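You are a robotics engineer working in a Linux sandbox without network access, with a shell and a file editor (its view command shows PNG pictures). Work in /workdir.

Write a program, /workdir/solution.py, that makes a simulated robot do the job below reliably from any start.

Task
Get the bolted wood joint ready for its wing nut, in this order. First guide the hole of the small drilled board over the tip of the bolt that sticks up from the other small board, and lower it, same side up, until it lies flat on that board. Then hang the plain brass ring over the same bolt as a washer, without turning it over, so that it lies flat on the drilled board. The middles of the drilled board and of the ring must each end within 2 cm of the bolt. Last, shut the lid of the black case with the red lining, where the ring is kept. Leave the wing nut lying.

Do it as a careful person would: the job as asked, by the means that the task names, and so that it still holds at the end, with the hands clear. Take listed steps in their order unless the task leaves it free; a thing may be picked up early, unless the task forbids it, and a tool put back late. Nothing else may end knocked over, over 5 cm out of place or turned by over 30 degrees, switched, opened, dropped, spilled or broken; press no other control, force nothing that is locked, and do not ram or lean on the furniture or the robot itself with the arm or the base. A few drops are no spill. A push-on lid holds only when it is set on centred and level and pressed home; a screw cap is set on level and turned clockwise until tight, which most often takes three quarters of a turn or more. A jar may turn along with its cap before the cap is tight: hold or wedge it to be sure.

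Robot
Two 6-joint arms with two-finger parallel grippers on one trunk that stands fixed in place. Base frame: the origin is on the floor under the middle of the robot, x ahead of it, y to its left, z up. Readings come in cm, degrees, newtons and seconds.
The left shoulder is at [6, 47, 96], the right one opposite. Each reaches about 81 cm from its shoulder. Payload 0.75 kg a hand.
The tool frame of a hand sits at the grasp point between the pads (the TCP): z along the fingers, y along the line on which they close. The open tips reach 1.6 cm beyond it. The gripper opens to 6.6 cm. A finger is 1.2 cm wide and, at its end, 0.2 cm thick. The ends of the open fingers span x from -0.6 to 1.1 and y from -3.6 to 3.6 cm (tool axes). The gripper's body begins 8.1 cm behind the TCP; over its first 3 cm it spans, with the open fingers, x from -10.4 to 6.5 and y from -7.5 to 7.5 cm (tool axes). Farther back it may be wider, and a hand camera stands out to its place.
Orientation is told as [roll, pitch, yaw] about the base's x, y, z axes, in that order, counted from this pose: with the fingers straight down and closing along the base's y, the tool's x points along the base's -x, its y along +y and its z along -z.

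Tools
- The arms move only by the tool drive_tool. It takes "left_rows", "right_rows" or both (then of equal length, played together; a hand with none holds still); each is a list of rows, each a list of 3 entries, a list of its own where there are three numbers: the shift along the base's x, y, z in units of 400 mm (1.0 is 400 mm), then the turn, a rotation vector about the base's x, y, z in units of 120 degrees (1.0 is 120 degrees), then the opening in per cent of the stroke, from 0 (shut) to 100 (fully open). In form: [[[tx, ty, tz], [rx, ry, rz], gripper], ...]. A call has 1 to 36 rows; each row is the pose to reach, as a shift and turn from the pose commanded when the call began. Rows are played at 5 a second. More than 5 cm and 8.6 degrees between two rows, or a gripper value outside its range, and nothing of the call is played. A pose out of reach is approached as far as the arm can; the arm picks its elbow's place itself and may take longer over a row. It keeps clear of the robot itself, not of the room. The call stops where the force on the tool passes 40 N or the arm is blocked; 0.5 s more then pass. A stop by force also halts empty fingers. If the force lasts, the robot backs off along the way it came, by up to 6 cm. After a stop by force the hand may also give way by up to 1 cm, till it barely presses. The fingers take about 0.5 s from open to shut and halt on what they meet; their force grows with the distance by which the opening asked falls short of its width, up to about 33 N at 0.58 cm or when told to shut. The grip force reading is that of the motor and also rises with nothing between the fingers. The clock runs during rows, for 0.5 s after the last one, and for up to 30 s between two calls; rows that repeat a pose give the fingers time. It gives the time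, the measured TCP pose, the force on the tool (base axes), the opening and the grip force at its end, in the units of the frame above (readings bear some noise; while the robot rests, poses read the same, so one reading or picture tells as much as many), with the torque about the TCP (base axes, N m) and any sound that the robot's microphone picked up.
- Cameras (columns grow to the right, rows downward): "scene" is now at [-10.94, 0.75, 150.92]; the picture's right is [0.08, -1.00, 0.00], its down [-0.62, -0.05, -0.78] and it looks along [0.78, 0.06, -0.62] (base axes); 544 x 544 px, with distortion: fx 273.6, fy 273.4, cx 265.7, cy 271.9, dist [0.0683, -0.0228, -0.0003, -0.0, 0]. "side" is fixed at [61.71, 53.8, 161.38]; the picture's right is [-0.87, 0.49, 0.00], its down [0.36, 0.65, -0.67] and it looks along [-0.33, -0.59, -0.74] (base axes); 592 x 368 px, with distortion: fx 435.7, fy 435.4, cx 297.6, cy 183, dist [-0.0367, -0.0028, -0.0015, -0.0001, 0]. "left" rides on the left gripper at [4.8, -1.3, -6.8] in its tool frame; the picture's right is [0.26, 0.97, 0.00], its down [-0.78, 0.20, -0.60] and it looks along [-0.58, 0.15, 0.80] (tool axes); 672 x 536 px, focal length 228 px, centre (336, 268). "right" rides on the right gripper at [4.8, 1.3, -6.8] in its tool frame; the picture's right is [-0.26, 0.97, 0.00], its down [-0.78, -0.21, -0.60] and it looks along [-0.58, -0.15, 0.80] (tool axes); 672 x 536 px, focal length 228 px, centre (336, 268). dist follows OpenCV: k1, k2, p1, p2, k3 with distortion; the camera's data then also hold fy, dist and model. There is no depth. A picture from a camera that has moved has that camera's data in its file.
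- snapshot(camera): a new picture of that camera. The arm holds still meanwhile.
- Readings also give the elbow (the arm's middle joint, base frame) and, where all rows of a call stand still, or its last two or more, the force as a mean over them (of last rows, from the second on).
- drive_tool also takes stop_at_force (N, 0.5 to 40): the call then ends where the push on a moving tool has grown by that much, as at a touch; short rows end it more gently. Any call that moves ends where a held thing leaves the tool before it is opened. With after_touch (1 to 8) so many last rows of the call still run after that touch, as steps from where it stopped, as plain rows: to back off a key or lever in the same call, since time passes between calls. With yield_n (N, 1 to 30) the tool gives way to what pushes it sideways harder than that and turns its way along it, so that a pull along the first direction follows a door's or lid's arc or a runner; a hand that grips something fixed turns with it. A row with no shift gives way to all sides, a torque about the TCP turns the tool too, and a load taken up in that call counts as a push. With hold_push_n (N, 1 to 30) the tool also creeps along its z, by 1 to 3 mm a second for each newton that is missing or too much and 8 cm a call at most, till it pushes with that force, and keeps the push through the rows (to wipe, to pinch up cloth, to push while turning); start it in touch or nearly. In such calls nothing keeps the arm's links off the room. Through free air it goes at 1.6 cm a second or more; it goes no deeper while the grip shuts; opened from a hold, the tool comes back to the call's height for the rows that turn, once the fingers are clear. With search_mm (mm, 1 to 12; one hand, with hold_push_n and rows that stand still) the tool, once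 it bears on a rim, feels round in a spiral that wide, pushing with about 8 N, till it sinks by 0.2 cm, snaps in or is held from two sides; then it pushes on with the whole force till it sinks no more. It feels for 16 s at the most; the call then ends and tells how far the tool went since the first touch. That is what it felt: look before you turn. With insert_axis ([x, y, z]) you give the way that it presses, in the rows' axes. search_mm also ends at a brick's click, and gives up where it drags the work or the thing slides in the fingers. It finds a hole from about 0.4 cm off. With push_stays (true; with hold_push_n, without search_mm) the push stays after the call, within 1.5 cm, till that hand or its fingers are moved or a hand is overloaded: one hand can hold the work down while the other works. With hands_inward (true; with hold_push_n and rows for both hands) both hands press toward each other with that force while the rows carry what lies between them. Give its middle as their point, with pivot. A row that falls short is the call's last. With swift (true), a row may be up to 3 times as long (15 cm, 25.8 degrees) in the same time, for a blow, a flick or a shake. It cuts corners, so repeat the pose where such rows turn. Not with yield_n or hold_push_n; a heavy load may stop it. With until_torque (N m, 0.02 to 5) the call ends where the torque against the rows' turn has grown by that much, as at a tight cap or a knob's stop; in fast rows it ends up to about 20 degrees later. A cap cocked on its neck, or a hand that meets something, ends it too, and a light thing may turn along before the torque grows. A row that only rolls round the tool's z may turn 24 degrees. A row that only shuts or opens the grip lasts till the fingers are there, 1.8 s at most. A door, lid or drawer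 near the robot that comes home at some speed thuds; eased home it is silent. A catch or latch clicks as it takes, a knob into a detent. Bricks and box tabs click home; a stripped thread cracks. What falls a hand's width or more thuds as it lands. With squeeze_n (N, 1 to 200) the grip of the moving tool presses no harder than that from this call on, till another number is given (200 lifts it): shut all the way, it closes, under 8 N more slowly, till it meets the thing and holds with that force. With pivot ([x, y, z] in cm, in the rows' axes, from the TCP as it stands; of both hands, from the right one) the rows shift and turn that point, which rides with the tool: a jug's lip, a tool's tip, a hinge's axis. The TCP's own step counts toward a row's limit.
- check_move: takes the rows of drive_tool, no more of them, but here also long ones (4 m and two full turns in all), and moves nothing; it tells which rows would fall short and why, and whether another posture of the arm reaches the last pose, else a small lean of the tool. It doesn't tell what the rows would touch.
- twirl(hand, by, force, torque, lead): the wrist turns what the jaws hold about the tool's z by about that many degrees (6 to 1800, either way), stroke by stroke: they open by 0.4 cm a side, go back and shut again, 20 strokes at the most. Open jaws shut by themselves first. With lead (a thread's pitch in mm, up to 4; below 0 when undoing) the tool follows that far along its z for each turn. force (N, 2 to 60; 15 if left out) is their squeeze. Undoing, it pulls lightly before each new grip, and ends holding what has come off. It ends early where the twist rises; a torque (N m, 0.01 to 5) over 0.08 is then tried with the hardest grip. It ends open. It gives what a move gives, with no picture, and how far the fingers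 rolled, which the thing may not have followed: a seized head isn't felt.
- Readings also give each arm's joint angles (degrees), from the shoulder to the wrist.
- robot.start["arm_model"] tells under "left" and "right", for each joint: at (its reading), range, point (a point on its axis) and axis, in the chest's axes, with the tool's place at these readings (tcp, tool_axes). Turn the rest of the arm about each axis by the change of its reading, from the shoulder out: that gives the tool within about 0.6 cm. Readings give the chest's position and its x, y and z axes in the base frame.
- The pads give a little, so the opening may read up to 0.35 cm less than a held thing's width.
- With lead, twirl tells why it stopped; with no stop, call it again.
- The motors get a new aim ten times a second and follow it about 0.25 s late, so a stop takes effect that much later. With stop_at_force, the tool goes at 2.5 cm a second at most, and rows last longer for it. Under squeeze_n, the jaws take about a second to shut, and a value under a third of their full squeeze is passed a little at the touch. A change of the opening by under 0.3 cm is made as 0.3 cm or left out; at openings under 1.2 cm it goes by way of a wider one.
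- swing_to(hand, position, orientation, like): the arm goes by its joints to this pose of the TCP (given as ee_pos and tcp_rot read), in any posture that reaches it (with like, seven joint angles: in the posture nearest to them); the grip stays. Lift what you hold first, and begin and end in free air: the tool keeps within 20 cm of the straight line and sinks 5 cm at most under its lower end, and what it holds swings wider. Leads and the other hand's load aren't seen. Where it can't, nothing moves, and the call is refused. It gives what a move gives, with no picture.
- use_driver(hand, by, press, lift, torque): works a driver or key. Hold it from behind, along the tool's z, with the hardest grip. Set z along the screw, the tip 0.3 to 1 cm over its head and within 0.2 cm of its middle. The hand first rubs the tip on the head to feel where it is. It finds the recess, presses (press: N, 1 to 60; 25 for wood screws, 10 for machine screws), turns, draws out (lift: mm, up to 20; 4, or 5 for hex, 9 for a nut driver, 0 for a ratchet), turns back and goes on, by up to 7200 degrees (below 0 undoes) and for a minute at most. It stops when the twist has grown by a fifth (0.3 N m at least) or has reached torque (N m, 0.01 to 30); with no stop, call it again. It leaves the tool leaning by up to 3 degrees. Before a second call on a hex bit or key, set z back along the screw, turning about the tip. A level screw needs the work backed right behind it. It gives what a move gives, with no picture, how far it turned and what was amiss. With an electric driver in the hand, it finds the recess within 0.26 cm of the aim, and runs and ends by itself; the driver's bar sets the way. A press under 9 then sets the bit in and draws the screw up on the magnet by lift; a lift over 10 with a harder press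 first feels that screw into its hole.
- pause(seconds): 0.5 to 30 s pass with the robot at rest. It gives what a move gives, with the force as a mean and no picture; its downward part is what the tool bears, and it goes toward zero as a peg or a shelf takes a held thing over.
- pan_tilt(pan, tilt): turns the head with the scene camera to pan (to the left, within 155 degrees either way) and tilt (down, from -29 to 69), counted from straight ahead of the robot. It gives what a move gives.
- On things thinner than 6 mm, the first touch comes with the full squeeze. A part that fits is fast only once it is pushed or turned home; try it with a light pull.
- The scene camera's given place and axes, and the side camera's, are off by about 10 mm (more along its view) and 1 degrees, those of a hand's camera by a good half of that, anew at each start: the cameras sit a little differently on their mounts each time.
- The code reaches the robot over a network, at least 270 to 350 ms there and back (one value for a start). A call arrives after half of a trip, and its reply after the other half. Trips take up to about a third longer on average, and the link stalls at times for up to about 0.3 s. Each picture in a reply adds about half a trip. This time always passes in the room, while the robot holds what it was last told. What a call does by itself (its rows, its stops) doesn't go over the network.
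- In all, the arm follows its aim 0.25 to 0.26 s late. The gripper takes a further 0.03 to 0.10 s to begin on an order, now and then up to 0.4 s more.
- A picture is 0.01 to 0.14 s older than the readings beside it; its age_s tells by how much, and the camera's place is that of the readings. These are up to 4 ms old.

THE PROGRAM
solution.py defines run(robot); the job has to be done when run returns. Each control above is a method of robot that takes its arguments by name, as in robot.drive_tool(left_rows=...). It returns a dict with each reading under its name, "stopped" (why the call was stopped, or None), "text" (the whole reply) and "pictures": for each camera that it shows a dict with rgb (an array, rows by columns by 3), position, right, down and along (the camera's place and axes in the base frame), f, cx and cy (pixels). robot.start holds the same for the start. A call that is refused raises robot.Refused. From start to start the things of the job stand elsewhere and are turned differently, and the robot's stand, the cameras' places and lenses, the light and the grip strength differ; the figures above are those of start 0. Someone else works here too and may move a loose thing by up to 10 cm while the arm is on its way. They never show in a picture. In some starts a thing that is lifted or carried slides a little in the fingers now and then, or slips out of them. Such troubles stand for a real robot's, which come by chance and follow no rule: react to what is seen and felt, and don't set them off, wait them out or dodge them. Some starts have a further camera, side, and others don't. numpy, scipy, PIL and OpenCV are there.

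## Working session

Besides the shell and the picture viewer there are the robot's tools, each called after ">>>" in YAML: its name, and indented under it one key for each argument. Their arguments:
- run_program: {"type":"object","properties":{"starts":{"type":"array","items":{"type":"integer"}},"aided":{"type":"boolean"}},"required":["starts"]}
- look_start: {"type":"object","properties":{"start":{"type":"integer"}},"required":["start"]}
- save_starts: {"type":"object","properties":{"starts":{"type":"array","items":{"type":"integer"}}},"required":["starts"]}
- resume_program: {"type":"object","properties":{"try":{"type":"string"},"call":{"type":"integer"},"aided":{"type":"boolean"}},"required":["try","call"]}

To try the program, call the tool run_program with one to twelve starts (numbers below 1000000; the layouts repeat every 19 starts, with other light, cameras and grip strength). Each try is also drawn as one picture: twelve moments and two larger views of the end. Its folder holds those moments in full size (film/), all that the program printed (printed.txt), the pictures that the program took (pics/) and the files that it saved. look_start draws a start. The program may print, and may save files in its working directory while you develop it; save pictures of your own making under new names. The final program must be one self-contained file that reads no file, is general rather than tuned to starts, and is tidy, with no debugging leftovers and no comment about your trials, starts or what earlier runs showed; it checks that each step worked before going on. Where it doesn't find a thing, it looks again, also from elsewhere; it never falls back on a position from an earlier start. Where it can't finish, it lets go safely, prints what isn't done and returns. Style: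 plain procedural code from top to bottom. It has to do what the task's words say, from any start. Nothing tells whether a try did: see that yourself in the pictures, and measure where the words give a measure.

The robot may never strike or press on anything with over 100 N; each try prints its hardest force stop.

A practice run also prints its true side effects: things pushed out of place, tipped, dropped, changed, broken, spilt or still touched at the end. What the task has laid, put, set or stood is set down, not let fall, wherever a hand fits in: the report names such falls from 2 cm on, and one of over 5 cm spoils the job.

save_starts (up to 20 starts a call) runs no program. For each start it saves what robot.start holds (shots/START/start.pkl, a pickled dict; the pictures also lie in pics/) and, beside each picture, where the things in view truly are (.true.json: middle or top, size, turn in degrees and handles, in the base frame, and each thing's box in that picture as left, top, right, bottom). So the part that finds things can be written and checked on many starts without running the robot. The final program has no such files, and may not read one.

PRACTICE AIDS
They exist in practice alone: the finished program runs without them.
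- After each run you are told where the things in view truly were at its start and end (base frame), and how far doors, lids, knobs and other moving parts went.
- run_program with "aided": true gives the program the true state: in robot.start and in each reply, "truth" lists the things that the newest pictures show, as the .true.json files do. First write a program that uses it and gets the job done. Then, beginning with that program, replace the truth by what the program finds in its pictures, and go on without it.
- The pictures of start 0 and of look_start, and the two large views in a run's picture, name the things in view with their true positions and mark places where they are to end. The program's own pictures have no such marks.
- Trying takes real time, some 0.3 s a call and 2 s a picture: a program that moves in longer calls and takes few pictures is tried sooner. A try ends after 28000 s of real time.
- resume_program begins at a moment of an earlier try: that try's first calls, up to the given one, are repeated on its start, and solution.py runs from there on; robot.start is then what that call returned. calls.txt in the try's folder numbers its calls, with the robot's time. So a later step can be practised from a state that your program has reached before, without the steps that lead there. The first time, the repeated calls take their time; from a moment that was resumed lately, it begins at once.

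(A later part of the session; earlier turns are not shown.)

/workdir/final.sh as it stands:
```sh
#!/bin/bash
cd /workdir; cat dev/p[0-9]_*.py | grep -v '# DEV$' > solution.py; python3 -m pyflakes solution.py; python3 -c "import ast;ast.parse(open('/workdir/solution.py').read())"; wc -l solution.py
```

```bash
cd /workdir && ./final.sh && wc -l solution.py && grep -nE "log\(|DEV|truth|dev_" solution.py | grep -v np.log; diff solution.py dev/final_028.txt
```

```text
1159 solution.py
1159 solution.py
566,567c566,567
<     around = np.nan_to_num(sample(view.wood, project(view, guess.at + circle(RING_RADIUS + 0.7, 0, 24)[:, 0])))
<     image = view.yellow if around.mean() < 0.25 else np.clip(view.gold, -0.03, 0.15) + 0.2
---
>     around = np.nan_to_num(sample(view.lining, project(view, guess.at + circle(RING_RADIUS + 0.7, 0, 24)[:, 0])))
>     image = view.yellow if around.mean() > 0.3 else np.clip(view.gold, -0.03, 0.15) + 0.2
682,683d681
<         if arm.p[2] > aim.at[2] + heights[stage] + 0.9:
<             raise Trouble("something is in the hand's way")
828d825
<     arm.grip = 100 * (BOARD_WIDTH + 1) / STROKE
992,993c989,990
< def take_ring(arm, ring, joint, swing):
<     """Grasps the ring across its outside with the fingertips, the hand swung this far round it."""
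---
> def take_ring(arm, ring, joint):
>     """Grasps the ring across its outside with the fingertips."""
995c992
<         heading = least_heading(arm, ring.at) + swing
---
>         heading = least_heading(arm, ring.at)
1023c1020
<     """Takes the ring, a fallen one from another side each time, and lays it round the bolt."""
---
>     """Takes the ring and lays it round the bolt."""
1025c1022
<     ring, swing = find_ring(view, [scene.case.at[2] + RING_THICKNESS / 2]), 0
---
>     ring = find_ring(view, [scene.case.at[2] + RING_THICKNESS / 2])
1028,1029c1025
<         swing, scene.swing = scene.swing, (scene.swing + 25) % 75
<     take_ring(arm, ring, scene.joint, swing)
---
>     take_ring(arm, ring, scene.joint)
1150,1151c1146
<     scene = SimpleNamespace(left=left, right=right, drilled=None, home=None, bolted=None, joint=None, case=None,
<                             swing=0, lowered=False)
---
>     scene = SimpleNamespace(left=left, right=right, drilled=None, home=None, bolted=None, joint=None, case=None, lowered=False)
python3.13: No module named pyflakes
```

```bash
cd /workdir && sed -n 1,420p solution.py
```

```text
"""Readies a bolted wood joint for its wing nut.

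The left hand puts the drilled board over the bolt and lays the brass ring on it, steered by its own camera.
The right hand then lets the case's lid down and presses it home. Lengths are in cm, angles in degrees.
"""

from types import SimpleNamespace

import cv2
import numpy as np
from scipy.ndimage import gaussian_filter1d
from scipy.optimize import least_squares
from scipy.spatial.transform import Rotation
from scipy.special import expit

UP = np.array([0.0, 0.0, 1.0])
FINGERS_DOWN = np.diag([-1.0, 1.0, -1.0])
JOINTS = [0, 1, 3, 4, 5, 6]
ARM_LENGTH, HAND_LENGTH, STROKE = 58.3, 20.0, 6.6   # shoulder to wrist with the elbow still bent, wrist to grasp point, opening
PLAY = np.array([0.11, 1.2, 0.27, 0.06, 0.06, 0.06])   # degrees by which friction holds each joint back


class Trouble(Exception):
    """A step cannot be finished."""


# ---------------------------------------------------------------- geometry

def turn(vector):
    return Rotation.from_rotvec(vector, degrees=True).as_matrix()


def turn_between(start, end):
    return Rotation.from_matrix(end @ start.T).as_rotvec(degrees=True)


def level(heading):
    return np.array([np.cos(np.radians(heading)), np.sin(np.radians(heading)), 0.0])


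def bearing(vector):
    return np.degrees(np.arctan2(vector[1], vector[0]))


def length(vector):
    return np.linalg.norm(vector, axis=-1)


def attitude(heading, lean, spin=0.0):
    """Tool axes with the fingers leaning toward heading; a spin of 180 puts the camera on top."""
    return turn(UP * heading) @ turn([0, -lean, 0]) @ FINGERS_DOWN @ turn(UP * spin)


# ---------------------------------------------------------------- arms

def make_arm(robot, name):
    model = robot.start["arm_model"][name]
    chest, axes = np.array(robot.start["chest position"]), np.array(robot.start["chest axes"])
    arm = SimpleNamespace(
        robot=robot, name=name, grip=100, slack=np.zeros(6), skew=np.eye(3), bench=80.0, held=None, heard="",
        zero=np.array(model["at"])[JOINTS], limits=np.array(model["range"])[JOINTS],
        points=np.array(model["point"])[JOINTS] @ axes + chest, axes=np.array(model["axis"])[JOINTS] @ axes,
        tcp=np.array(model["tcp"]) @ axes + chest,
        tool=Rotation.from_matrix((np.array(model["tool_axes"]) @ axes).T).as_matrix())
    arm.shoulder = arm.points[1]
    take_readings(arm, robot.start)
    return arm


def forward(arm, q):
    """Tool position, tool axes and Jacobian at the joint angles q."""
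    R, shift, axes, points = np.eye(3), np.zeros(3), [], []
    for axis, point, step in zip(arm.axes, arm.points, turn(arm.axes * (q - arm.zero)[:, None])):
        axes.append(R @ axis)
        points.append(R @ point + shift)
        shift = shift + R @ (point - step @ point)
        R = R @ step
    p = R @ arm.tcp + shift
    return p, R @ arm.tool, np.vstack([np.radians(np.cross(axes, p - np.array(points))).T, np.transpose(axes)])


def inverse(arm, p, R, q):
    """Joint angles near q for a tool pose, or None where it is out of reach."""
    for _ in range(40):
        at, axes, jacobian = forward(arm, q)
        error = np.r_[p - at, turn_between(axes, R)]
        if length(error) < 0.002:
            return q if np.all((q > arm.limits[:, 0]) & (q < arm.limits[:, 1])) else None
        step = np.linalg.solve(jacobian.T @ jacobian + 1e-5 * np.eye(6), jacobian.T @ error)
        q = q + step * min(1.0, 15 / np.abs(step).max())
    return None


def take_readings(arm, reply):
    arm.reply = reply
    arm.p = np.array(reply[arm.name + "_ee_pos"], float)
    read = Rotation.from_euler("xyz", reply[arm.name + "_tcp_rot"], degrees=True).as_matrix() @ FINGERS_DOWN
    q = np.array(reply[arm.name + "_joint angles"], float)[JOINTS]
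    finer = inverse(arm, arm.p, read, q)
    arm.q = q if finer is None or np.abs(finer - q).max() > 1 else finer
    arm.R = arm.skew @ read
    arm.opening = reply[arm.name + "_opening"]
    arm.heard += str(reply.get("heard") or "")


def play(arm, commands, **options):
    """Drives through a list of joint commands; tells whether all of them were played."""
    here = arm.q + arm.slack
    for first in range(0, len(commands), 36):
        p0, R0, _ = forward(arm, here)
        rows = []
        for here in commands[first:first + 36]:
            p, R, _ = forward(arm, here)
            rows.append([((p - p0) / 40).tolist(), (turn_between(R0, R) / 120).tolist(), float(arm.grip)])
        take_readings(arm, arm.robot.drive_tool(**{arm.name + "_rows": rows}, **options))
        if arm.reply["stopped"]:
            arm.slack = np.zeros(6)
            return False
    return True


def line(arm, p, R, step):
    """Joint angles along the straight way to a pose."""
    p0, R0, _ = forward(arm, arm.q)
    swing = turn_between(R0, arm.skew.T @ R)
    count = int(np.ceil(max(length(p - p0) / step, length(swing) / (2.2 * step), 1)))
    path = [arm.q]
    for share in np.arange(1, count + 1) / count:
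        path.append(inverse(arm, p0 + share * (p - p0), turn(share * swing) @ R0, path[-1]))
        if path[-1] is None:
            raise Trouble(f"the {arm.name} arm does not reach {np.round(p, 1).tolist()}")
    return path


def go(arm, p, R, step=2.0, rest=0):
    """Moves straight to a pose, leading each joint by its play; tells whether it went unhindered."""
    path = line(arm, np.array(p, float), R, step)
    slack, commands = arm.slack, []
    for before, q in zip(path, path[1:]):
        slack = np.clip(slack + 12 * (q - before), -PLAY, PLAY)
        commands.append(q + slack)
    done = play(arm, commands + commands[-1:] * rest)
    if done:
        arm.slack = slack
    return done


def grip(arm, opening, squeeze=200):
    arm.grip = opening
    play(arm, [arm.q + arm.slack] * 4, squeeze_n=squeeze)


def check_hold(arm):
    if arm.held is not None and arm.opening < 3:
        raise Trouble("the thing slipped out of the fingers")


def travel(arm, p, R, step=2.0):
    """Moves through free air, and once more where the first move ends far off."""
    for _ in range(2):
        unhindered = go(arm, p, R, step, rest=1)
        check_hold(arm)
        if not unhindered:
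            raise Trouble(f"the {arm.name} hand was stopped: {arm.reply['stopped']}")
        if length(arm.p - p) < 0.6:
            return


def within_reach(arm, p, R):
    """The point nearest to p, level with it, that the arm reaches with these tool axes."""
    wrist = p - HAND_LENGTH * R[:, 2] - arm.shoulder
    room = np.sqrt(max(ARM_LENGTH ** 2 - wrist[2] ** 2, 0))
    return p - max(length(wrist[:2]) - room, 0) * level(bearing(wrist))


def rise(arm, height, step=1.5):
    if arm.p[2] < height - 0.5:
        travel(arm, within_reach(arm, np.r_[arm.p[:2], height], arm.R), arm.R, step)


def push(arm, shift, rows=4):
    """Shifts the commanded pose, however far the tool lags behind it; tells whether it went unhindered."""
    steps = [[(shift * k / rows / 40).tolist(), [0, 0, 0], float(arm.grip)] for k in range(1, rows + 1)]
    take_readings(arm, arm.robot.drive_tool(**{arm.name + "_rows": steps}))
    return not arm.reply["stopped"]


# ---------------------------------------------------------------- pictures

def pose(at, axes):
    return SimpleNamespace(at=np.array(at, float), axes=np.array(axes, float))


def relative(thing, frame):
    return pose((thing.at - frame.at) @ frame.axes, frame.axes.T @ thing.axes)


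def attached(thing, frame):
    return pose(frame.at + frame.axes @ thing.at, frame.axes @ thing.axes)


def camera_pose(picture):
    axes = np.transpose([picture["right"], picture["down"], picture["along"]])
    return pose(picture["position"], Rotation.from_matrix(axes).as_matrix())


def snapshot(arm):
    return arm.robot.snapshot(camera=arm.name)["pictures"][arm.name]


def note_camera(arm):
    """Notes where the camera is said to sit on the hand."""
    arm.eye = arm.lens = relative(camera_pose(snapshot(arm)), pose(arm.p, arm.R))


def look(arm):
    return make_view(arm, snapshot(arm))


def hide(view, points):
    """Marks what lies behind the hull of these points as not in view."""
    hull = cv2.convexHull(project(view, points).round().astype(np.int32))
    cv2.fillConvexPoly(view.open, hull, np.nan)
    cv2.polylines(view.open, [hull], True, np.nan, 5)


def make_view(arm, picture):
    """A hand camera's picture with its corrected pose, the hand's pose and the colour maps."""
    given = camera_pose(picture)
    tool = given.axes @ arm.eye.axes.T
    hand = pose(given.at - tool @ arm.eye.at, arm.skew @ tool)
    view = attached(arm.lens, hand)
    view.hand = hand
    view.f, view.centre = picture["f"], np.array([picture["cx"], picture["cy"]]) - 0.5
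    view.rgb = np.asarray(picture["rgb"], np.float32)
    red, green, blue = np.moveaxis(cv2.GaussianBlur(view.rgb, (0, 0), 1.0) + 3, -1, 0)
    orange = (green > 0.48 * red) & ((green < 0.88 * red) | (red > 235))
    view.wood = (red > 55) & orange & (blue < 0.76 * green) & (blue > 0.3 * green)
    view.lining = (red > 25) & (green < 0.5 * red) & (green > 0.2 * red) & (blue > 0.75 * green)
    gold = np.log(green / red) + 0.5 * np.log(green / blue)
    view.gold = np.clip(gold - (np.median(gold[view.wood]) if view.wood.any() else -0.1), -0.1, 0.4) * (red > 40)
    view.golden = green > 1.35 * blue
    view.yellow = np.maximum(green - blue, 0) + 5
    view.crimson = np.maximum(view.rgb @ np.float32([1, -2, 1]), 0) + 8
    view.pale = np.maximum(view.rgb @ np.float32([-0.42, 1, 0.2]), 0) + 4
    view.steel = blue / (red + 15)
    view.open = np.ones(red.shape, np.float32)
    for side in (-1, 1):
        hide(view, hand.at + finger_corners(side, arm.opening, 7.0) @ hand.axes.T)
    return view


def project(view, points):
    seen = (points - view.at) @ view.axes
    return view.f * seen[..., :2] / np.maximum(seen[..., 2:], 0.1) + view.centre


def on_plane(view, pixels, height):
    flat = (np.asarray(pixels, float) - view.centre) / view.f
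    rays = flat @ view.axes[:, :2].T + view.axes[:, 2]
    return view.at + rays * (height - view.at[2]) / np.minimum(rays[..., 2:], -1e-3)


def sample(image, pixels):
    """Picture values at pixels; not a number outside the picture."""
    grid = pixels.astype(np.float32).reshape(len(pixels), -1, 2)
    values = cv2.remap(np.asarray(image, np.float32), grid, None, cv2.INTER_LINEAR, borderValue=(np.nan,) * 3)
    return values.reshape(pixels.shape[:-1] + image.shape[2:])


def from_above(view, image, middle, heading, size, cell):
    """The picture as a square map of the level plane through middle, its columns running along heading."""
    steps = np.arange(-size / 2, size / 2 + cell / 2, cell)
    places = middle + steps[None, :, None] * level(heading) + steps[:, None, None] * level(heading + 90)
    return sample(image, project(view, places)), places


# ---------------------------------------------------------------- outlines

def straight(start, end, outward, count):
    """An edge as rows of a point, half a step along the edge and the outward direction."""
    start, half = np.array(start, float), (np.array(end, float) - start) / (2 * count)
    return np.array([[start + (2 * i + 1) * half, half, outward] for i in range(count)])


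def circle(radius, height, count):
    out = np.array([level(angle) for angle in np.arange(count) * 360 / count])
    return np.stack([radius * out + height * UP, np.cross(UP, out) * radius * 2 / count, out], 1)


def rectangle(long, wide):
    """The two long edges and the two ends."""
    a, b = long / 2, wide / 2
    return ([straight([0.4 - a, s * b, 0], [a - 0.4, s * b, 0], [0, s, 0], 12) for s in (-1, 1)]
            + [straight([s * a, 0.4 - b, 0], [s * a, b - 0.4, 0], [s, 0, 0], 6) for s in (-1, 1)])


def finger_corners(side, opening, back):
    """Tool coordinates of a fingertip's upper and lower corner and of its two outline edges farther back."""
    upper, lower = np.array([0.76, side * opening / 2, 1.6]), np.array([-0.26, side * opening / 2, 1.6])
    return np.array([upper + back * np.array([0.206, side * 0.435, -1]), upper, lower,
                     lower + back * np.array([-0.335, side * 0.087, -1])])


def find_edges(view, image, inside, outline, reach):
    """Where the image falls off across an outline: pixels, normals, and which of them are found and in view."""
    pixels = project(view, outline[:, 0])
    along = project(view, outline[:, 0] + outline[:, 1]) - pixels
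    across = along[:, ::-1] * [-1, 1] / np.maximum(length(along), 1e-6)[:, None]
    across *= np.sign(np.sum((project(view, outline[:, 0] + 0.1 * outline[:, 2]) - pixels) * across, 1))[:, None]
    offsets = np.arange(-reach - 3.5, reach + 3.6, 0.5)
    lines = pixels[:, None] + offsets[:, None] * across[:, None]
    profile = sample(image, lines[:, :, None] + np.linspace(-1, 1, 7)[:, None] * along[:, None, None]).mean(2)
    fall = np.nan_to_num(-6 * gaussian_filter1d(profile, 1.8, order=1, truncate=3))
    allowed = sample(inside, lines - 2.5 * across[:, None]) > 0.5
    best = (fall * allowed * np.exp(-0.5 * (offsets / reach) ** 2))[:, 7:-7].argmax(1) + 7
    rows = np.arange(len(pixels))
    before, peak, after = (fall[rows, best + k] for k in (-1, 0, 1))
    shift = offsets[best] + 0.25 * np.clip((before - after) / np.minimum(before - 2 * peak + after, -1e-6), -2, 2)
    found = allowed[rows, best] & (peak > 0.07 * np.nan_to_num(profile[rows, best - 4]))
    shown = np.isfinite(profile[:, len(offsets) // 2 - 5:len(offsets) // 2 + 6]).all(1)
    return pixels + shift[:, None] * across, across, found & shown, shown


def fit(view, guess, parts, give, reaches=(8, 5, 3, 2)):
    """Moves a pose, within give (cm and degrees, in its own axes), till each part's outline lies on edges of its image."""
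    def placed(x):
        return attached(pose(x[:3], turn(x[3:])), guess)

    def misfit(x, points, pixels, across):
        thing = placed(x)
        return np.r_[np.sum((project(view, thing.at + points @ thing.axes.T) - pixels) * across, 1), 0.5 * x / give]

    x = np.zeros(6)
    for reach in reaches:
        thing, columns = placed(x), []
        for number, (image, inside, outline) in enumerate(parts):
            world = outline @ thing.axes.T + [thing.at, 0 * UP, 0 * UP]
            columns.append((outline[:, 0], *find_edges(view, image, inside, world, reach), [number] * len(outline)))
        points, pixels, across, found, shown, part = (np.concatenate(column) for column in zip(*columns))
        for _ in range(4):
            error = misfit(x, points, pixels, across)
            slope = np.transpose([misfit(x + step, points, pixels, across) - error for step in 1e-4 * np.eye(6)]) / 1e-4
            weight = np.r_[found / (1 + (error[:-6] / (0.25 * reach)) ** 2), np.ones(6)]
            x = x - np.linalg.solve(slope.T * weight @ slope, slope.T @ (weight * error))
    thing = placed(x)
    agrees = found & (np.abs(misfit(x, points, pixels, across)[:-6]) < 1.3)
    thing.shown = np.bincount(part, shown) / np.bincount(part)
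    thing.match = np.bincount(part, agrees) / np.maximum(np.bincount(part, shown), 1)
    return thing


def find_lens(arm, views):
    """Measures how the camera really sits on the hand from the outlines of the open fingers."""
    view = views[-1]
    red = np.max([cv2.GaussianBlur(each.rgb[..., 0], (0, 0), 0.6) for each in views], 0)
    dark = 280 - red
    edges = []
    for side in (-1, 1):
        a, b, c, d = finger_corners(side, arm.opening, 3.0)
        edges += [straight(a, b, [1, 0, 0.5], 9), straight(b, c, [0, -side, 0], 4), straight(c, d, [0, -side, 0], 9)]
    outline = np.vstack(edges)
    steps = np.arange(-2.4, 2.41, 0.15)
    shifts = np.stack(np.meshgrid(steps, steps, steps[::2]), -1).reshape(-1, 1, 3)
    within, beyond = (sample(dark, project(view, view.hand.at + (shifts + points) @ view.hand.axes.T))
                      for points in (outline[:, 0] - 0.17 * outline[:, 2], outline[:, 0] + 0.17 * outline[:, 2]))
    best = shifts[np.nan_to_num(np.clip(within - beyond, -40, 40)).sum(1).argmax(), 0]
    hand = fit(view, pose(view.hand.at + view.hand.axes @ best, view.hand.axes), [(dark, red < 95, outline)],
               [1, 1, 1, 0.3, 0.3, 0.3])
    arm.lens = relative(view, hand)


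def track_grain(first, second, height):
    """Pixels of the same spots of wood grain in two views."""
    middle = np.r_[on_plane(first, first.centre - [0, 90], height)[:2], height]
    cell, maps, masks = (first.at[2] - height) / first.f, [], []
    for view in (first, second):
        grey = np.log(view.rgb.sum(2) + 10)
        grain = np.dstack([grey - cv2.GaussianBlur(grey, (0, 0), 4), view.wood, view.open])
        flat, places = from_above(view, grain, middle, 0, 400 * cell, cell)
        maps.append(np.clip(128 + 900 * np.nan_to_num(flat[..., 0]), 0, 255).astype(np.uint8))
        masks.append(cv2.erode(np.uint8(flat[..., 1] * flat[..., 2] > 0.5), np.ones((17, 17))))
    spots = cv2.goodFeaturesToTrack(maps[0], 400, 0.01, 8, mask=masks[0] & masks[1], blockSize=9)
    if spots is None:
        return np.zeros((2, 0, 2))
    moved = cv2.calcOpticalFlowPyrLK(maps[0], maps[1], spots, None, winSize=(19, 19), maxLevel=2)[0]
    back = cv2.calcOpticalFlowPyrLK(maps[1], maps[0], moved, None, winSize=(19, 19), maxLevel=2)[0]
    sure = length(back - spots)[:, 0] < 0.4
    return np.array([project(view, places[0, 0] + cell * np.c_[each[sure, 0], np.zeros(sure.sum())])
                     for view, each in ((first, spots), (second, moved))])


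def find_skew(arm, views):
    """Measures how the hand is really turned, and the bench's height, from how the grain shifts between views."""
    pairs = [(a, b, *track_grain(a, b, arm.bench)) for a, b in zip(views, views[1:] + views[:1])]

    def misfit(x):
        errors = [0.2 * x[:4], x[4:] * np.tile([8, 8, 8, 3, 3, 3], len(pairs))]
        for (a, b, here, there), wobble in zip(pairs, x[4:].reshape(-1, 6)):
            a = SimpleNamespace(at=a.at, axes=turn(x[:3]) @ a.axes, f=a.f, centre=a.centre)
            b = SimpleNamespace(at=b.at + wobble[:3], axes=turn(x[:3] + wobble[3:]) @ b.axes, f=b.f, centre=b.centre)
            errors.append((project(b, on_plane(a, here, arm.bench + x[3])) - there).ravel())
        return np.concatenate(errors)

    x = np.zeros(4 + 6 * len(pairs))
    for scale in (6.0, 2.0, 0.7, 0.3):
        x = least_squares(misfit, x, loss="cauchy", f_scale=scale, max_nfev=25).x
    arm.skew, arm.bench = turn(x[:3]) @ arm.skew, arm.bench + x[3]
    arm.R = turn(x[:3]) @ arm.R


# ---------------------------------------------------------------- the things of the job

DRILLED_LENGTH, BOLTED_LENGTH, BOARD_WIDTH, BOARD_THICKNESS = 14.0, 16.0, 5.0, 1.9
HOLE_RADIUS, BOLT_RADIUS, BOLT_HEIGHT = 0.5, 0.4, 4.3
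RING_RADIUS, RING_BORE, RING_THICKNESS = 2.53, 1.75, 0.8
CASE_LENGTH, CASE_WIDTH, CASE_HEIGHT = 19.8, 14.8, 5.0   # measured over the lining
LID_LENGTH, LID_DEPTH, LID_OPEN = 15.4, 2.3, 104.0
LYING, PROPPED = [1.5, 1.5, 1, 0.7, 0.7, 5], [1.5, 1.5, 2, 6, 10, 5]   # how far a first guess of a pose may be off
```

```bash
cd /workdir && sed -n 420,800p solution.py
```

```text
def board_guesses(view, long, height):
    """The poses at which a pale wooden rectangle stands out best on the level plane at this height."""
    cell = 0.25
    a, b = round(long / 2 / cell), round(BOARD_WIDTH / 2 / cell)
    middle = np.r_[on_plane(view, view.centre - [0, 90], height)[:2], height]
    size = np.clip(2.6 * (view.at[2] - height), 2.5 * long, 64)
    maps = np.dstack([np.log(cv2.GaussianBlur(view.pale, (0, 0), 0.8)), view.wood]) * view.open[..., None]
    found = []
    for heading in range(0, 180, 4):
        flat, places = from_above(view, maps, middle, heading, size, cell)
        score = -1.5 * cv2.blur(np.nan_to_num(1 - flat[..., 1]), (2 * a - 3, 2 * b - 3))
        for axis, reach, box, weight in ((0, b, (2 * a, 1), 0.3), (1, a, (1, 2 * b), 0.2)):
            for side in (-1, 1):
                within, beyond = np.roll(flat, side, axis), np.roll(flat, -2 * side, axis)
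                step = np.nan_to_num(np.clip((within[..., 0] - beyond[..., 0]) / 0.25, -1, 1) * within[..., 1])
                score += weight * np.roll(cv2.blur(step, box), -side * reach, axis)
        peaks = (score == cv2.dilate(score, np.ones((9, 9)))) & (score > 0.3)
        found += [(value, heading, place) for value, place in zip(score[peaks], places[peaks])]
    guesses = []
    for _, heading, place in sorted(found, key=lambda each: -each[0]):
        if all(length(place - other.at) > 1.2 for other in guesses):
            guesses.append(pose(place, turn(UP * heading)))
    return guesses[:5]


def find_mark(view, near, bolt):
    """The spot near a place where a grey bolt of this height, or else a dark hole, stands out most, and by how much."""
    spots = near + np.mgrid[-2.5:2.55:0.1, -2.5:2.55:0.1, 0:1].reshape(3, -1).T
    image = (np.minimum(view.steel, 0.8) if bolt else -np.log(view.rgb[..., 0] + 10)) * view.open

    def mean(points):
        return sample(image, project(view, spots[:, None] + np.vstack(points))).mean(1)

    if bolt:
        toward = level(bearing(view.at - near))
        aside, shank = np.cross(UP, toward), np.linspace(0, bolt, 7)[:, None] * UP
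        flanks = [mean([shank + side * aside, 0.7 * toward, shank[-1] - 0.7 * toward]) for side in (-0.7, 0.7)]
        contrast = mean([shank - 0.2 * aside, shank + 0.2 * aside, 0.25 * toward, shank[-1] - 0.25 * toward]) - np.max(flanks, 0)
    else:
        contrast = mean(circle(0.25, 0, 8)[:, 0]) - mean(circle(0.8, 0, 8)[:, 0])
    contrast = np.nan_to_num(contrast)
    return spots[contrast.argmax()], contrast.max()


def fit_board(view, guess, long, give=LYING, hole=False):
    """Fits the edges of a board's top, and on request its hole."""
    parts = [(view.pale * view.open, view.wood, edge) for edge in rectangle(long, BOARD_WIDTH)]
    if hole:
        dark = (300 - view.rgb[..., 0]) * view.open
        parts.append((dark, dark > 0, circle(HOLE_RADIUS, 0, 12)))
    near = length(guess.at - view.at) < 13
    return fit(view, guess, parts, give, (14, 8, 5, 3, 2) if near else (7, 5, 3, 2))


def slant(thing):
    """The turn that has tilted a thing out of the level."""
    return np.degrees(np.cross(UP, thing.axes[:, 2]))


def agreement(board):
    return board.match[:4] @ board.shown[:4] / max(board.shown[:4].sum(), 1)


def find_board(view, long, bolt, height, last=None):
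    """The board near its last pose, or else anywhere in the view, its top at this height; None if it is not seen."""
    def candidates():
        if last is not None:
            yield pose(last.at, last.axes)
        yield from board_guesses(view, long, height)

    for guess in candidates():
        guess.at, contrast = find_mark(view, guess.at, bolt)
        if contrast < (0.06 if bolt else 1.0):
            continue
        board = fit_board(view, guess, long, hole=not bolt)
        board.axes = turn(UP * bearing(board.axes[:, 0]))
        if not bolt:
            tilted = fit_board(view, pose(board.at, guess.axes), long, PROPPED, hole=True)
            if length(slant(tilted)) > 5 and agreement(tilted) > 0.8:
                board = tilted
        board.bolt, board.mark = bolt, guess.at
        in_view = board.shown[:2].max() > 0.6 and board.shown[2:4].max() > 0.6
        lost_edges = np.sum((board.match[:4] < 0.4) & (board.shown[:4] > 0.4))
        if in_view and agreement(board) > 0.72 and lost_edges <= (0 if bolt else 1) and abs(board.at[2] - height) < 1.1:
            return board
    return None


def grain_of(view, board):
    """A map of the fine grain round the hole of the drilled board's top."""
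    spots = np.mgrid[-6.5:6.55:0.1, -2.1:2.15:0.1, 0:1].T[0]
    grey = sample(np.log(view.rgb.sum(2) + 10), project(view, board.at + spots @ board.axes.T))
    grain = cv2.GaussianBlur(grey, (0, 0), 0.7) - cv2.GaussianBlur(grey, (0, 0), 2)
    return np.nan_to_num(np.clip(grain, -0.03, 0.03)) * (length(spots) > 1)


def same_face(firsts, seconds):
    """Whether two sets of maps of grain show the same face, either way round."""
    likeness = max(cv2.matchTemplate(first, second[3:-3, 3:-3][::way, ::way], cv2.TM_CCOEFF_NORMED).max()
                   for first in firsts for second in seconds for way in (1, -1))
    return likeness > 0.5


def find_tip(view, board, gap):
    """How far the bolt's tip, a dark disc seen through the held board, lies aside of the hole; None if it is not seen."""
    local = SimpleNamespace(f=view.f, centre=view.centre, **vars(relative(view, board)))
    pixels = project(view, board.at).round() + np.mgrid[-24:25, -24:25].reshape(2, -1).T
    pixels = pixels[length(on_plane(local, pixels, 0)) < HOLE_RADIUS + 0.1]
    top, bottom, below = (on_plane(local, pixels, -depth)[:, :2] for depth in (0, BOARD_THICKNESS, BOARD_THICKNESS + gap))
    shade = np.sqrt(np.nan_to_num(sample(view.rgb[..., 0], pixels)) + 1)

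    def explain(x):
        hole = expit((HOLE_RADIUS - length(top - x[:2])) / 0.02)
        through = hole * expit((HOLE_RADIUS - length(bottom - x[:2])) / 0.025)
        tip = through * expit((BOLT_RADIUS - length(below - x[:2] - x[2:])) / 0.025)
        regions = np.c_[1 - hole, hole - through, through - tip, tip]
        shades = np.linalg.solve(regions.T @ regions + 0.01 * np.eye(4), regions.T @ shade)
        return (regions @ shades - shade) / shade.mean(), shades, tip.sum()

    def cost(x):
        error, shades, area = explain(x)
        return error @ error if shades[3] < shades[2] and area > 8 else np.inf

    steps = np.arange(-0.9, 0.91, 0.075)
    x = min((np.array([0, 0, a, b]) for a in steps for b in steps), key=cost)
    x = least_squares(lambda x: np.r_[explain(x)[0], 10 * x[:2]], x, x_scale=0.05, max_nfev=20).x
    _, (face, _, wood, tip), area = explain(x)
    return board.axes @ np.r_[x[2:], -gap] * [1, 1, 0] if tip < 0.68 * min(face, wood) and area > 12 else None


def ring_guess(view, height):
    """The pose at which a golden ring stands out best on the level plane at this height."""
    cell = 0.15
    middle = np.r_[on_plane(view, view.centre - [0, 90], height)[:2], height]
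    flat, places = from_above(view, view.gold * view.open, middle, 0, np.clip(2.6 * (view.at[2] - height), 24, 64), cell)
    flat = np.clip(np.nan_to_num(flat), 0, 0.2)
    radius = length(np.mgrid[-25:26, -25:26].T * cell)
    bands = [(radius > low) & (radius < high) for low, high in ((RING_BORE + 0.1, RING_RADIUS - 0.1), (0.9, 1.5), (2.9, 3.5))]
    score = cv2.filter2D(flat, -1, sum(weight * band / band.sum() for weight, band in zip((1, -0.6, -0.6), bands)))
    return pose(places.reshape(-1, 3)[score.argmax()], np.eye(3))


def fit_ring(view, guess, give=(1.5, 1.5, 1, 0.7, 0.7, 0.01)):
    """Fits the ring's outer edge, by its yellow against the lining and by its gold against wood."""
    around = np.nan_to_num(sample(view.wood, project(view, guess.at + circle(RING_RADIUS + 0.7, 0, 24)[:, 0])))
    image = view.yellow if around.mean() < 0.25 else np.clip(view.gold, -0.03, 0.15) + 0.2
    return fit(view, guess, [(image * view.open, view.golden, circle(RING_RADIUS, 0, 42))], give)


def find_ring(view, heights, last=None):
    """The ring near its last pose, or else anywhere at one of these heights; None if it is not seen."""
    guesses = ([] if last is None else [last]) + [ring_guess(view, height) for height in heights]
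    rings = [fit_ring(view, guess) for guess in guesses]
    ring = max(rings, key=lambda each: each.match[0] * (each.shown[0] > 0.6))
    return ring if ring.match[0] > 0.55 and ring.shown[0] > 0.6 else None


def lining_seen(view, height):
    """The middle of the dark red in view, laid on the level plane at this height; None if there is little of it."""
    places = on_plane(view, np.argwhere(cv2.erode(np.uint8(view.lining), np.ones((3, 3))))[:, ::-1], height)
    places = places[length(places - view.at) < 60]
    return np.median(places, 0) if len(places) > 800 else None


def case_guesses(view, height):
    """Poses of the case's rim that share a corner with a patch of lining."""
    mask = cv2.morphologyEx(cv2.medianBlur(np.uint8(view.lining), 3), cv2.MORPH_CLOSE, np.ones((3, 3)))
    guesses = []
    for contour in sorted(cv2.findContours(mask, cv2.RETR_EXTERNAL, cv2.CHAIN_APPROX_SIMPLE)[0], key=cv2.contourArea)[-2:]:
        patch = on_plane(view, cv2.convexHull(contour)[:, 0], height)
        sides = np.roll(patch, 1, 0) - patch
        for side in sides[np.argsort(-length(sides))[:3]]:
            for axes in (turn(UP * bearing(side)), turn(UP * (bearing(side) + 90))):
                low, high = (patch @ axes).min(0), (patch @ axes).max(0)
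                spare = [CASE_LENGTH, CASE_WIDTH, 0] - (high - low)
                for corner in ([1, 1, 0], [1, -1, 0], [-1, 1, 0], [-1, -1, 0]):
                    at = axes @ ((low + high + spare * corner) / 2)
                    known = any(length(at - each.at) < 0.8 and abs(each.axes[:, 0] @ axes[:, 0]) > 0.995 for each in guesses)
                    if -2.5 < spare.min() and spare.max() < 8 and not known:
                        guesses.append(pose(at, axes))
    return guesses


def find_case(view, height, last=None):
    """The rim of the open case near its last pose, or else anywhere in the view; None if it is not seen."""
    crimson = view.crimson * view.open
    outline = np.vstack(rectangle(CASE_LENGTH, CASE_WIDTH))
    for guess in ([] if last is None else [last]) + case_guesses(view, height):
        case = fit(view, guess, [(crimson, crimson > 25, outline)], [1.5, 1.5, 1.5, 3, 3, 5], (10, 6, 3, 2))
        if case.match[0] > 0.9 and case.shown[0] > 0.6:
            return case
    return None


def stands_open(view, case):
    """Whether the lining shows within the case's rim."""
    spots = np.mgrid[-9:9.1:0.5, -6.5:6.6:0.5, 0:1].reshape(3, -1).T
    return np.nan_to_num(sample(view.lining, project(view, case.at + spots @ case.axes.T))).mean() > 0.15


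# ---------------------------------------------------------------- looking round and handling

LEAN = 30.0   # with this lean the hand's camera looks straight down past the fingertips
OVERHEAD = attitude(0, LEAN, 180)
SURVEY = [(38, 14), (44, 16), (42, 20)]
LOOKOUTS = [(31, 16), (38, 14), (30, 6), (44, 16), (32, 26), (38, 4), (46, 26), (46, 6)]
STANDPOINTS = [(10, 5), (30, 7), (0, 8)]   # from where the joint is checked: degrees round it, cm back from it


def set_up(left, scene):
    """Clears the view, turns the left hand's camera to the top, measures how it sits and looks for the boards."""
    travel(scene.right, [22, -30, 116], attitude(0, 0))
    note_camera(scene.right)
    travel(left, [34, 14, 110], attitude(0, 10, 90))
    travel(left, [36, 12, 105], OVERHEAD)
    note_camera(left)
    pictures = []
    for spot in SURVEY:
        travel(left, [*spot, left.bench + 20], OVERHEAD)
        pictures.append(snapshot(left))
    find_lens(left, [make_view(left, picture) for picture in pictures])
    for _ in range(2):
        find_skew(left, [make_view(left, picture) for picture in pictures])
    for picture in pictures[::-1]:
        view = make_view(left, picture)
        scene.drilled = scene.drilled or see_drilled(left, view)
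        scene.bolted = scene.bolted or see_bolted(left, view)


def search(arm, find, name):
    """Looks for a thing from where the hand is, then from each lookout."""
    thing = find(look(arm))
    for spot in LOOKOUTS:
        if thing is not None:
            return thing
        rise(arm, arm.bench + 20)
        travel(arm, [*spot, arm.bench + 20], OVERHEAD)
        thing = find(look(arm))
    if thing is None:
        raise Trouble(f"{name} was not found")
    return thing


def least_heading(arm, p):
    """The heading farthest to the right that the wrist allows at p with the camera on top."""
    return bearing(p - arm.shoulder) + 12


def lean_for(arm, places):
    """The lean with which the arm reaches out to all these places."""
    beyond = max(length((p - arm.shoulder)[:2]) for p in places) - ARM_LENGTH
    return max(LEAN, np.degrees(np.arcsin(np.clip(beyond / HAND_LENGTH, 0, 0.8))))


def close_in(arm, thing, grasp, follow, heights):
    """Comes down on a thing by stages, looking after each, and starts over where it has been moved."""
    stage, tolerance = 0, 0.2
    for _ in range(20):
        aim = grasp(thing)
        travel(arm, aim.at + heights[stage] * UP, aim.axes, step=2.0 if heights[stage] > 3 else 0.8)
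        if arm.p[2] > aim.at[2] + heights[stage] + 0.9:
            raise Trouble("something is in the hand's way")
        before, thing = thing, follow(look(arm), thing)
        if thing is None:
            break
        off = grasp(thing).at + heights[stage] * UP - arm.p
        if length(thing.at - before.at) > 1.5:
            rise(arm, aim.at[2] + heights[0])
            stage = 0
        elif stage < len(heights) - 1:
            stage += length(off[:2]) < 0.4 + 0.3 * heights[stage + 1]
        elif np.abs(off).max() < tolerance:
            return thing
        else:
            tolerance = min(tolerance + 0.05, 0.45)
    raise Trouble("the hand could not close in")


def take(arm, thing, width, squeeze=200):
    """Shuts the fingers on a thing of this width and notes how it sits in the hand."""
    arm.origin = pose(arm.p, arm.R)
    for more in range(6):
        grip(arm, 0, min(squeeze + more, 200))
        if arm.opening < width + 0.1:
            break
    if abs(arm.opening - width) > 0.4:
        raise Trouble("the grasp missed")
    across = -arm.origin.axes[:, 1]
    ahead = np.cross(across, thing.axes[:, 2])
    ahead /= length(ahead)
    arm.held = relative(pose(thing.at, np.c_[ahead, across, np.cross(ahead, across)]), arm.origin)
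    arm.held.at[1] = 0.0


def carry(arm, at, heading, step=2.0):
    """Brings the held thing, level, to a place and heading."""
    R = turn(UP * heading) @ arm.held.axes.T
    travel(arm, at - R @ arm.held.at, R, step)


def sink(arm, at, heading, step):
    """Lets the held thing down toward a place; tells by how much it stays above it."""
    R = turn(UP * heading) @ arm.held.axes.T
    go(arm, at - R @ arm.held.at, R, step, rest=1)
    check_hold(arm)
    return (arm.p + arm.R @ arm.held.at - at)[2]


def set_down(arm, at, heading):
    """Lowers the held thing till it bears lightly at this place, and lets go of it."""
    for allowed in (0.7, 1.3):
        above = sink(arm, at - 0.4 * UP, heading, 0.4) - 0.4
        if above < allowed:
            return release(arm)
    raise Trouble("the thing did not go down")


def release(arm):
    """Opens the fingers a little, lifts them off the thing and rises clear."""
    grip(arm, min(100, 100 * (arm.opening + 1.6) / STROKE))
    arm.held = None
    rise(arm, arm.p[2] + 2.5, step=0.6)
    arm.grip = 100
    rise(arm, max(arm.p[2] + 1, arm.bench + 14))


def let_go(arm):
    """Sets what the hand holds back where it was taken, opens the fingers and rises clear."""
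    try:
        if arm.held is not None and arm.opening > 3:
            height = max(arm.bench + 10, arm.origin.at[2] + 3)
            rise(arm, height, step=1.0)
            travel(arm, np.r_[arm.origin.at[:2], height], arm.origin.axes)
            go(arm, arm.origin.at, arm.origin.axes, step=0.8, rest=1)
    finally:
        release(arm)


def works(action, arm, *arguments):
    """Tells whether an action ends without trouble."""
    try:
        action(arm, *arguments)
    except (Trouble, arm.robot.Refused, ValueError, cv2.error) as trouble:
        print(f"{action.__name__}: {trouble}")
        return False
    return True


def achieve(step, check, arm, scene):
    """Does a step till its check passes; after trouble it lets go and begins again, a few times."""
    for _ in range(6):
        if not works(step, arm, scene):
            works(let_go, arm)
        if works(check, arm, scene):
            return True
    return False


# ---------------------------------------------------------------- the drilled board

def see_drilled(arm, view, last=None):
    return find_board(view, DRILLED_LENGTH, 0, arm.bench + BOARD_THICKNESS, last)


def see_propped(arm, view, last=None):
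    return find_board(view, DRILLED_LENGTH, 0, arm.bench + 1.75 * BOARD_THICKNESS, last)


def see_bolted(arm, view, last=None):
    return find_board(view, BOLTED_LENGTH, BOLT_HEIGHT, arm.bench + BOARD_THICKNESS, last)


def see_joint(arm, view, last=None):
    return find_board(view, DRILLED_LENGTH, BOLT_HEIGHT - BOARD_THICKNESS, arm.bench + 2 * BOARD_THICKNESS, last)


def look_past_board(arm):
    """Looks, follows the board's slides in the fingers and masks it."""
    view = look(arm)
```

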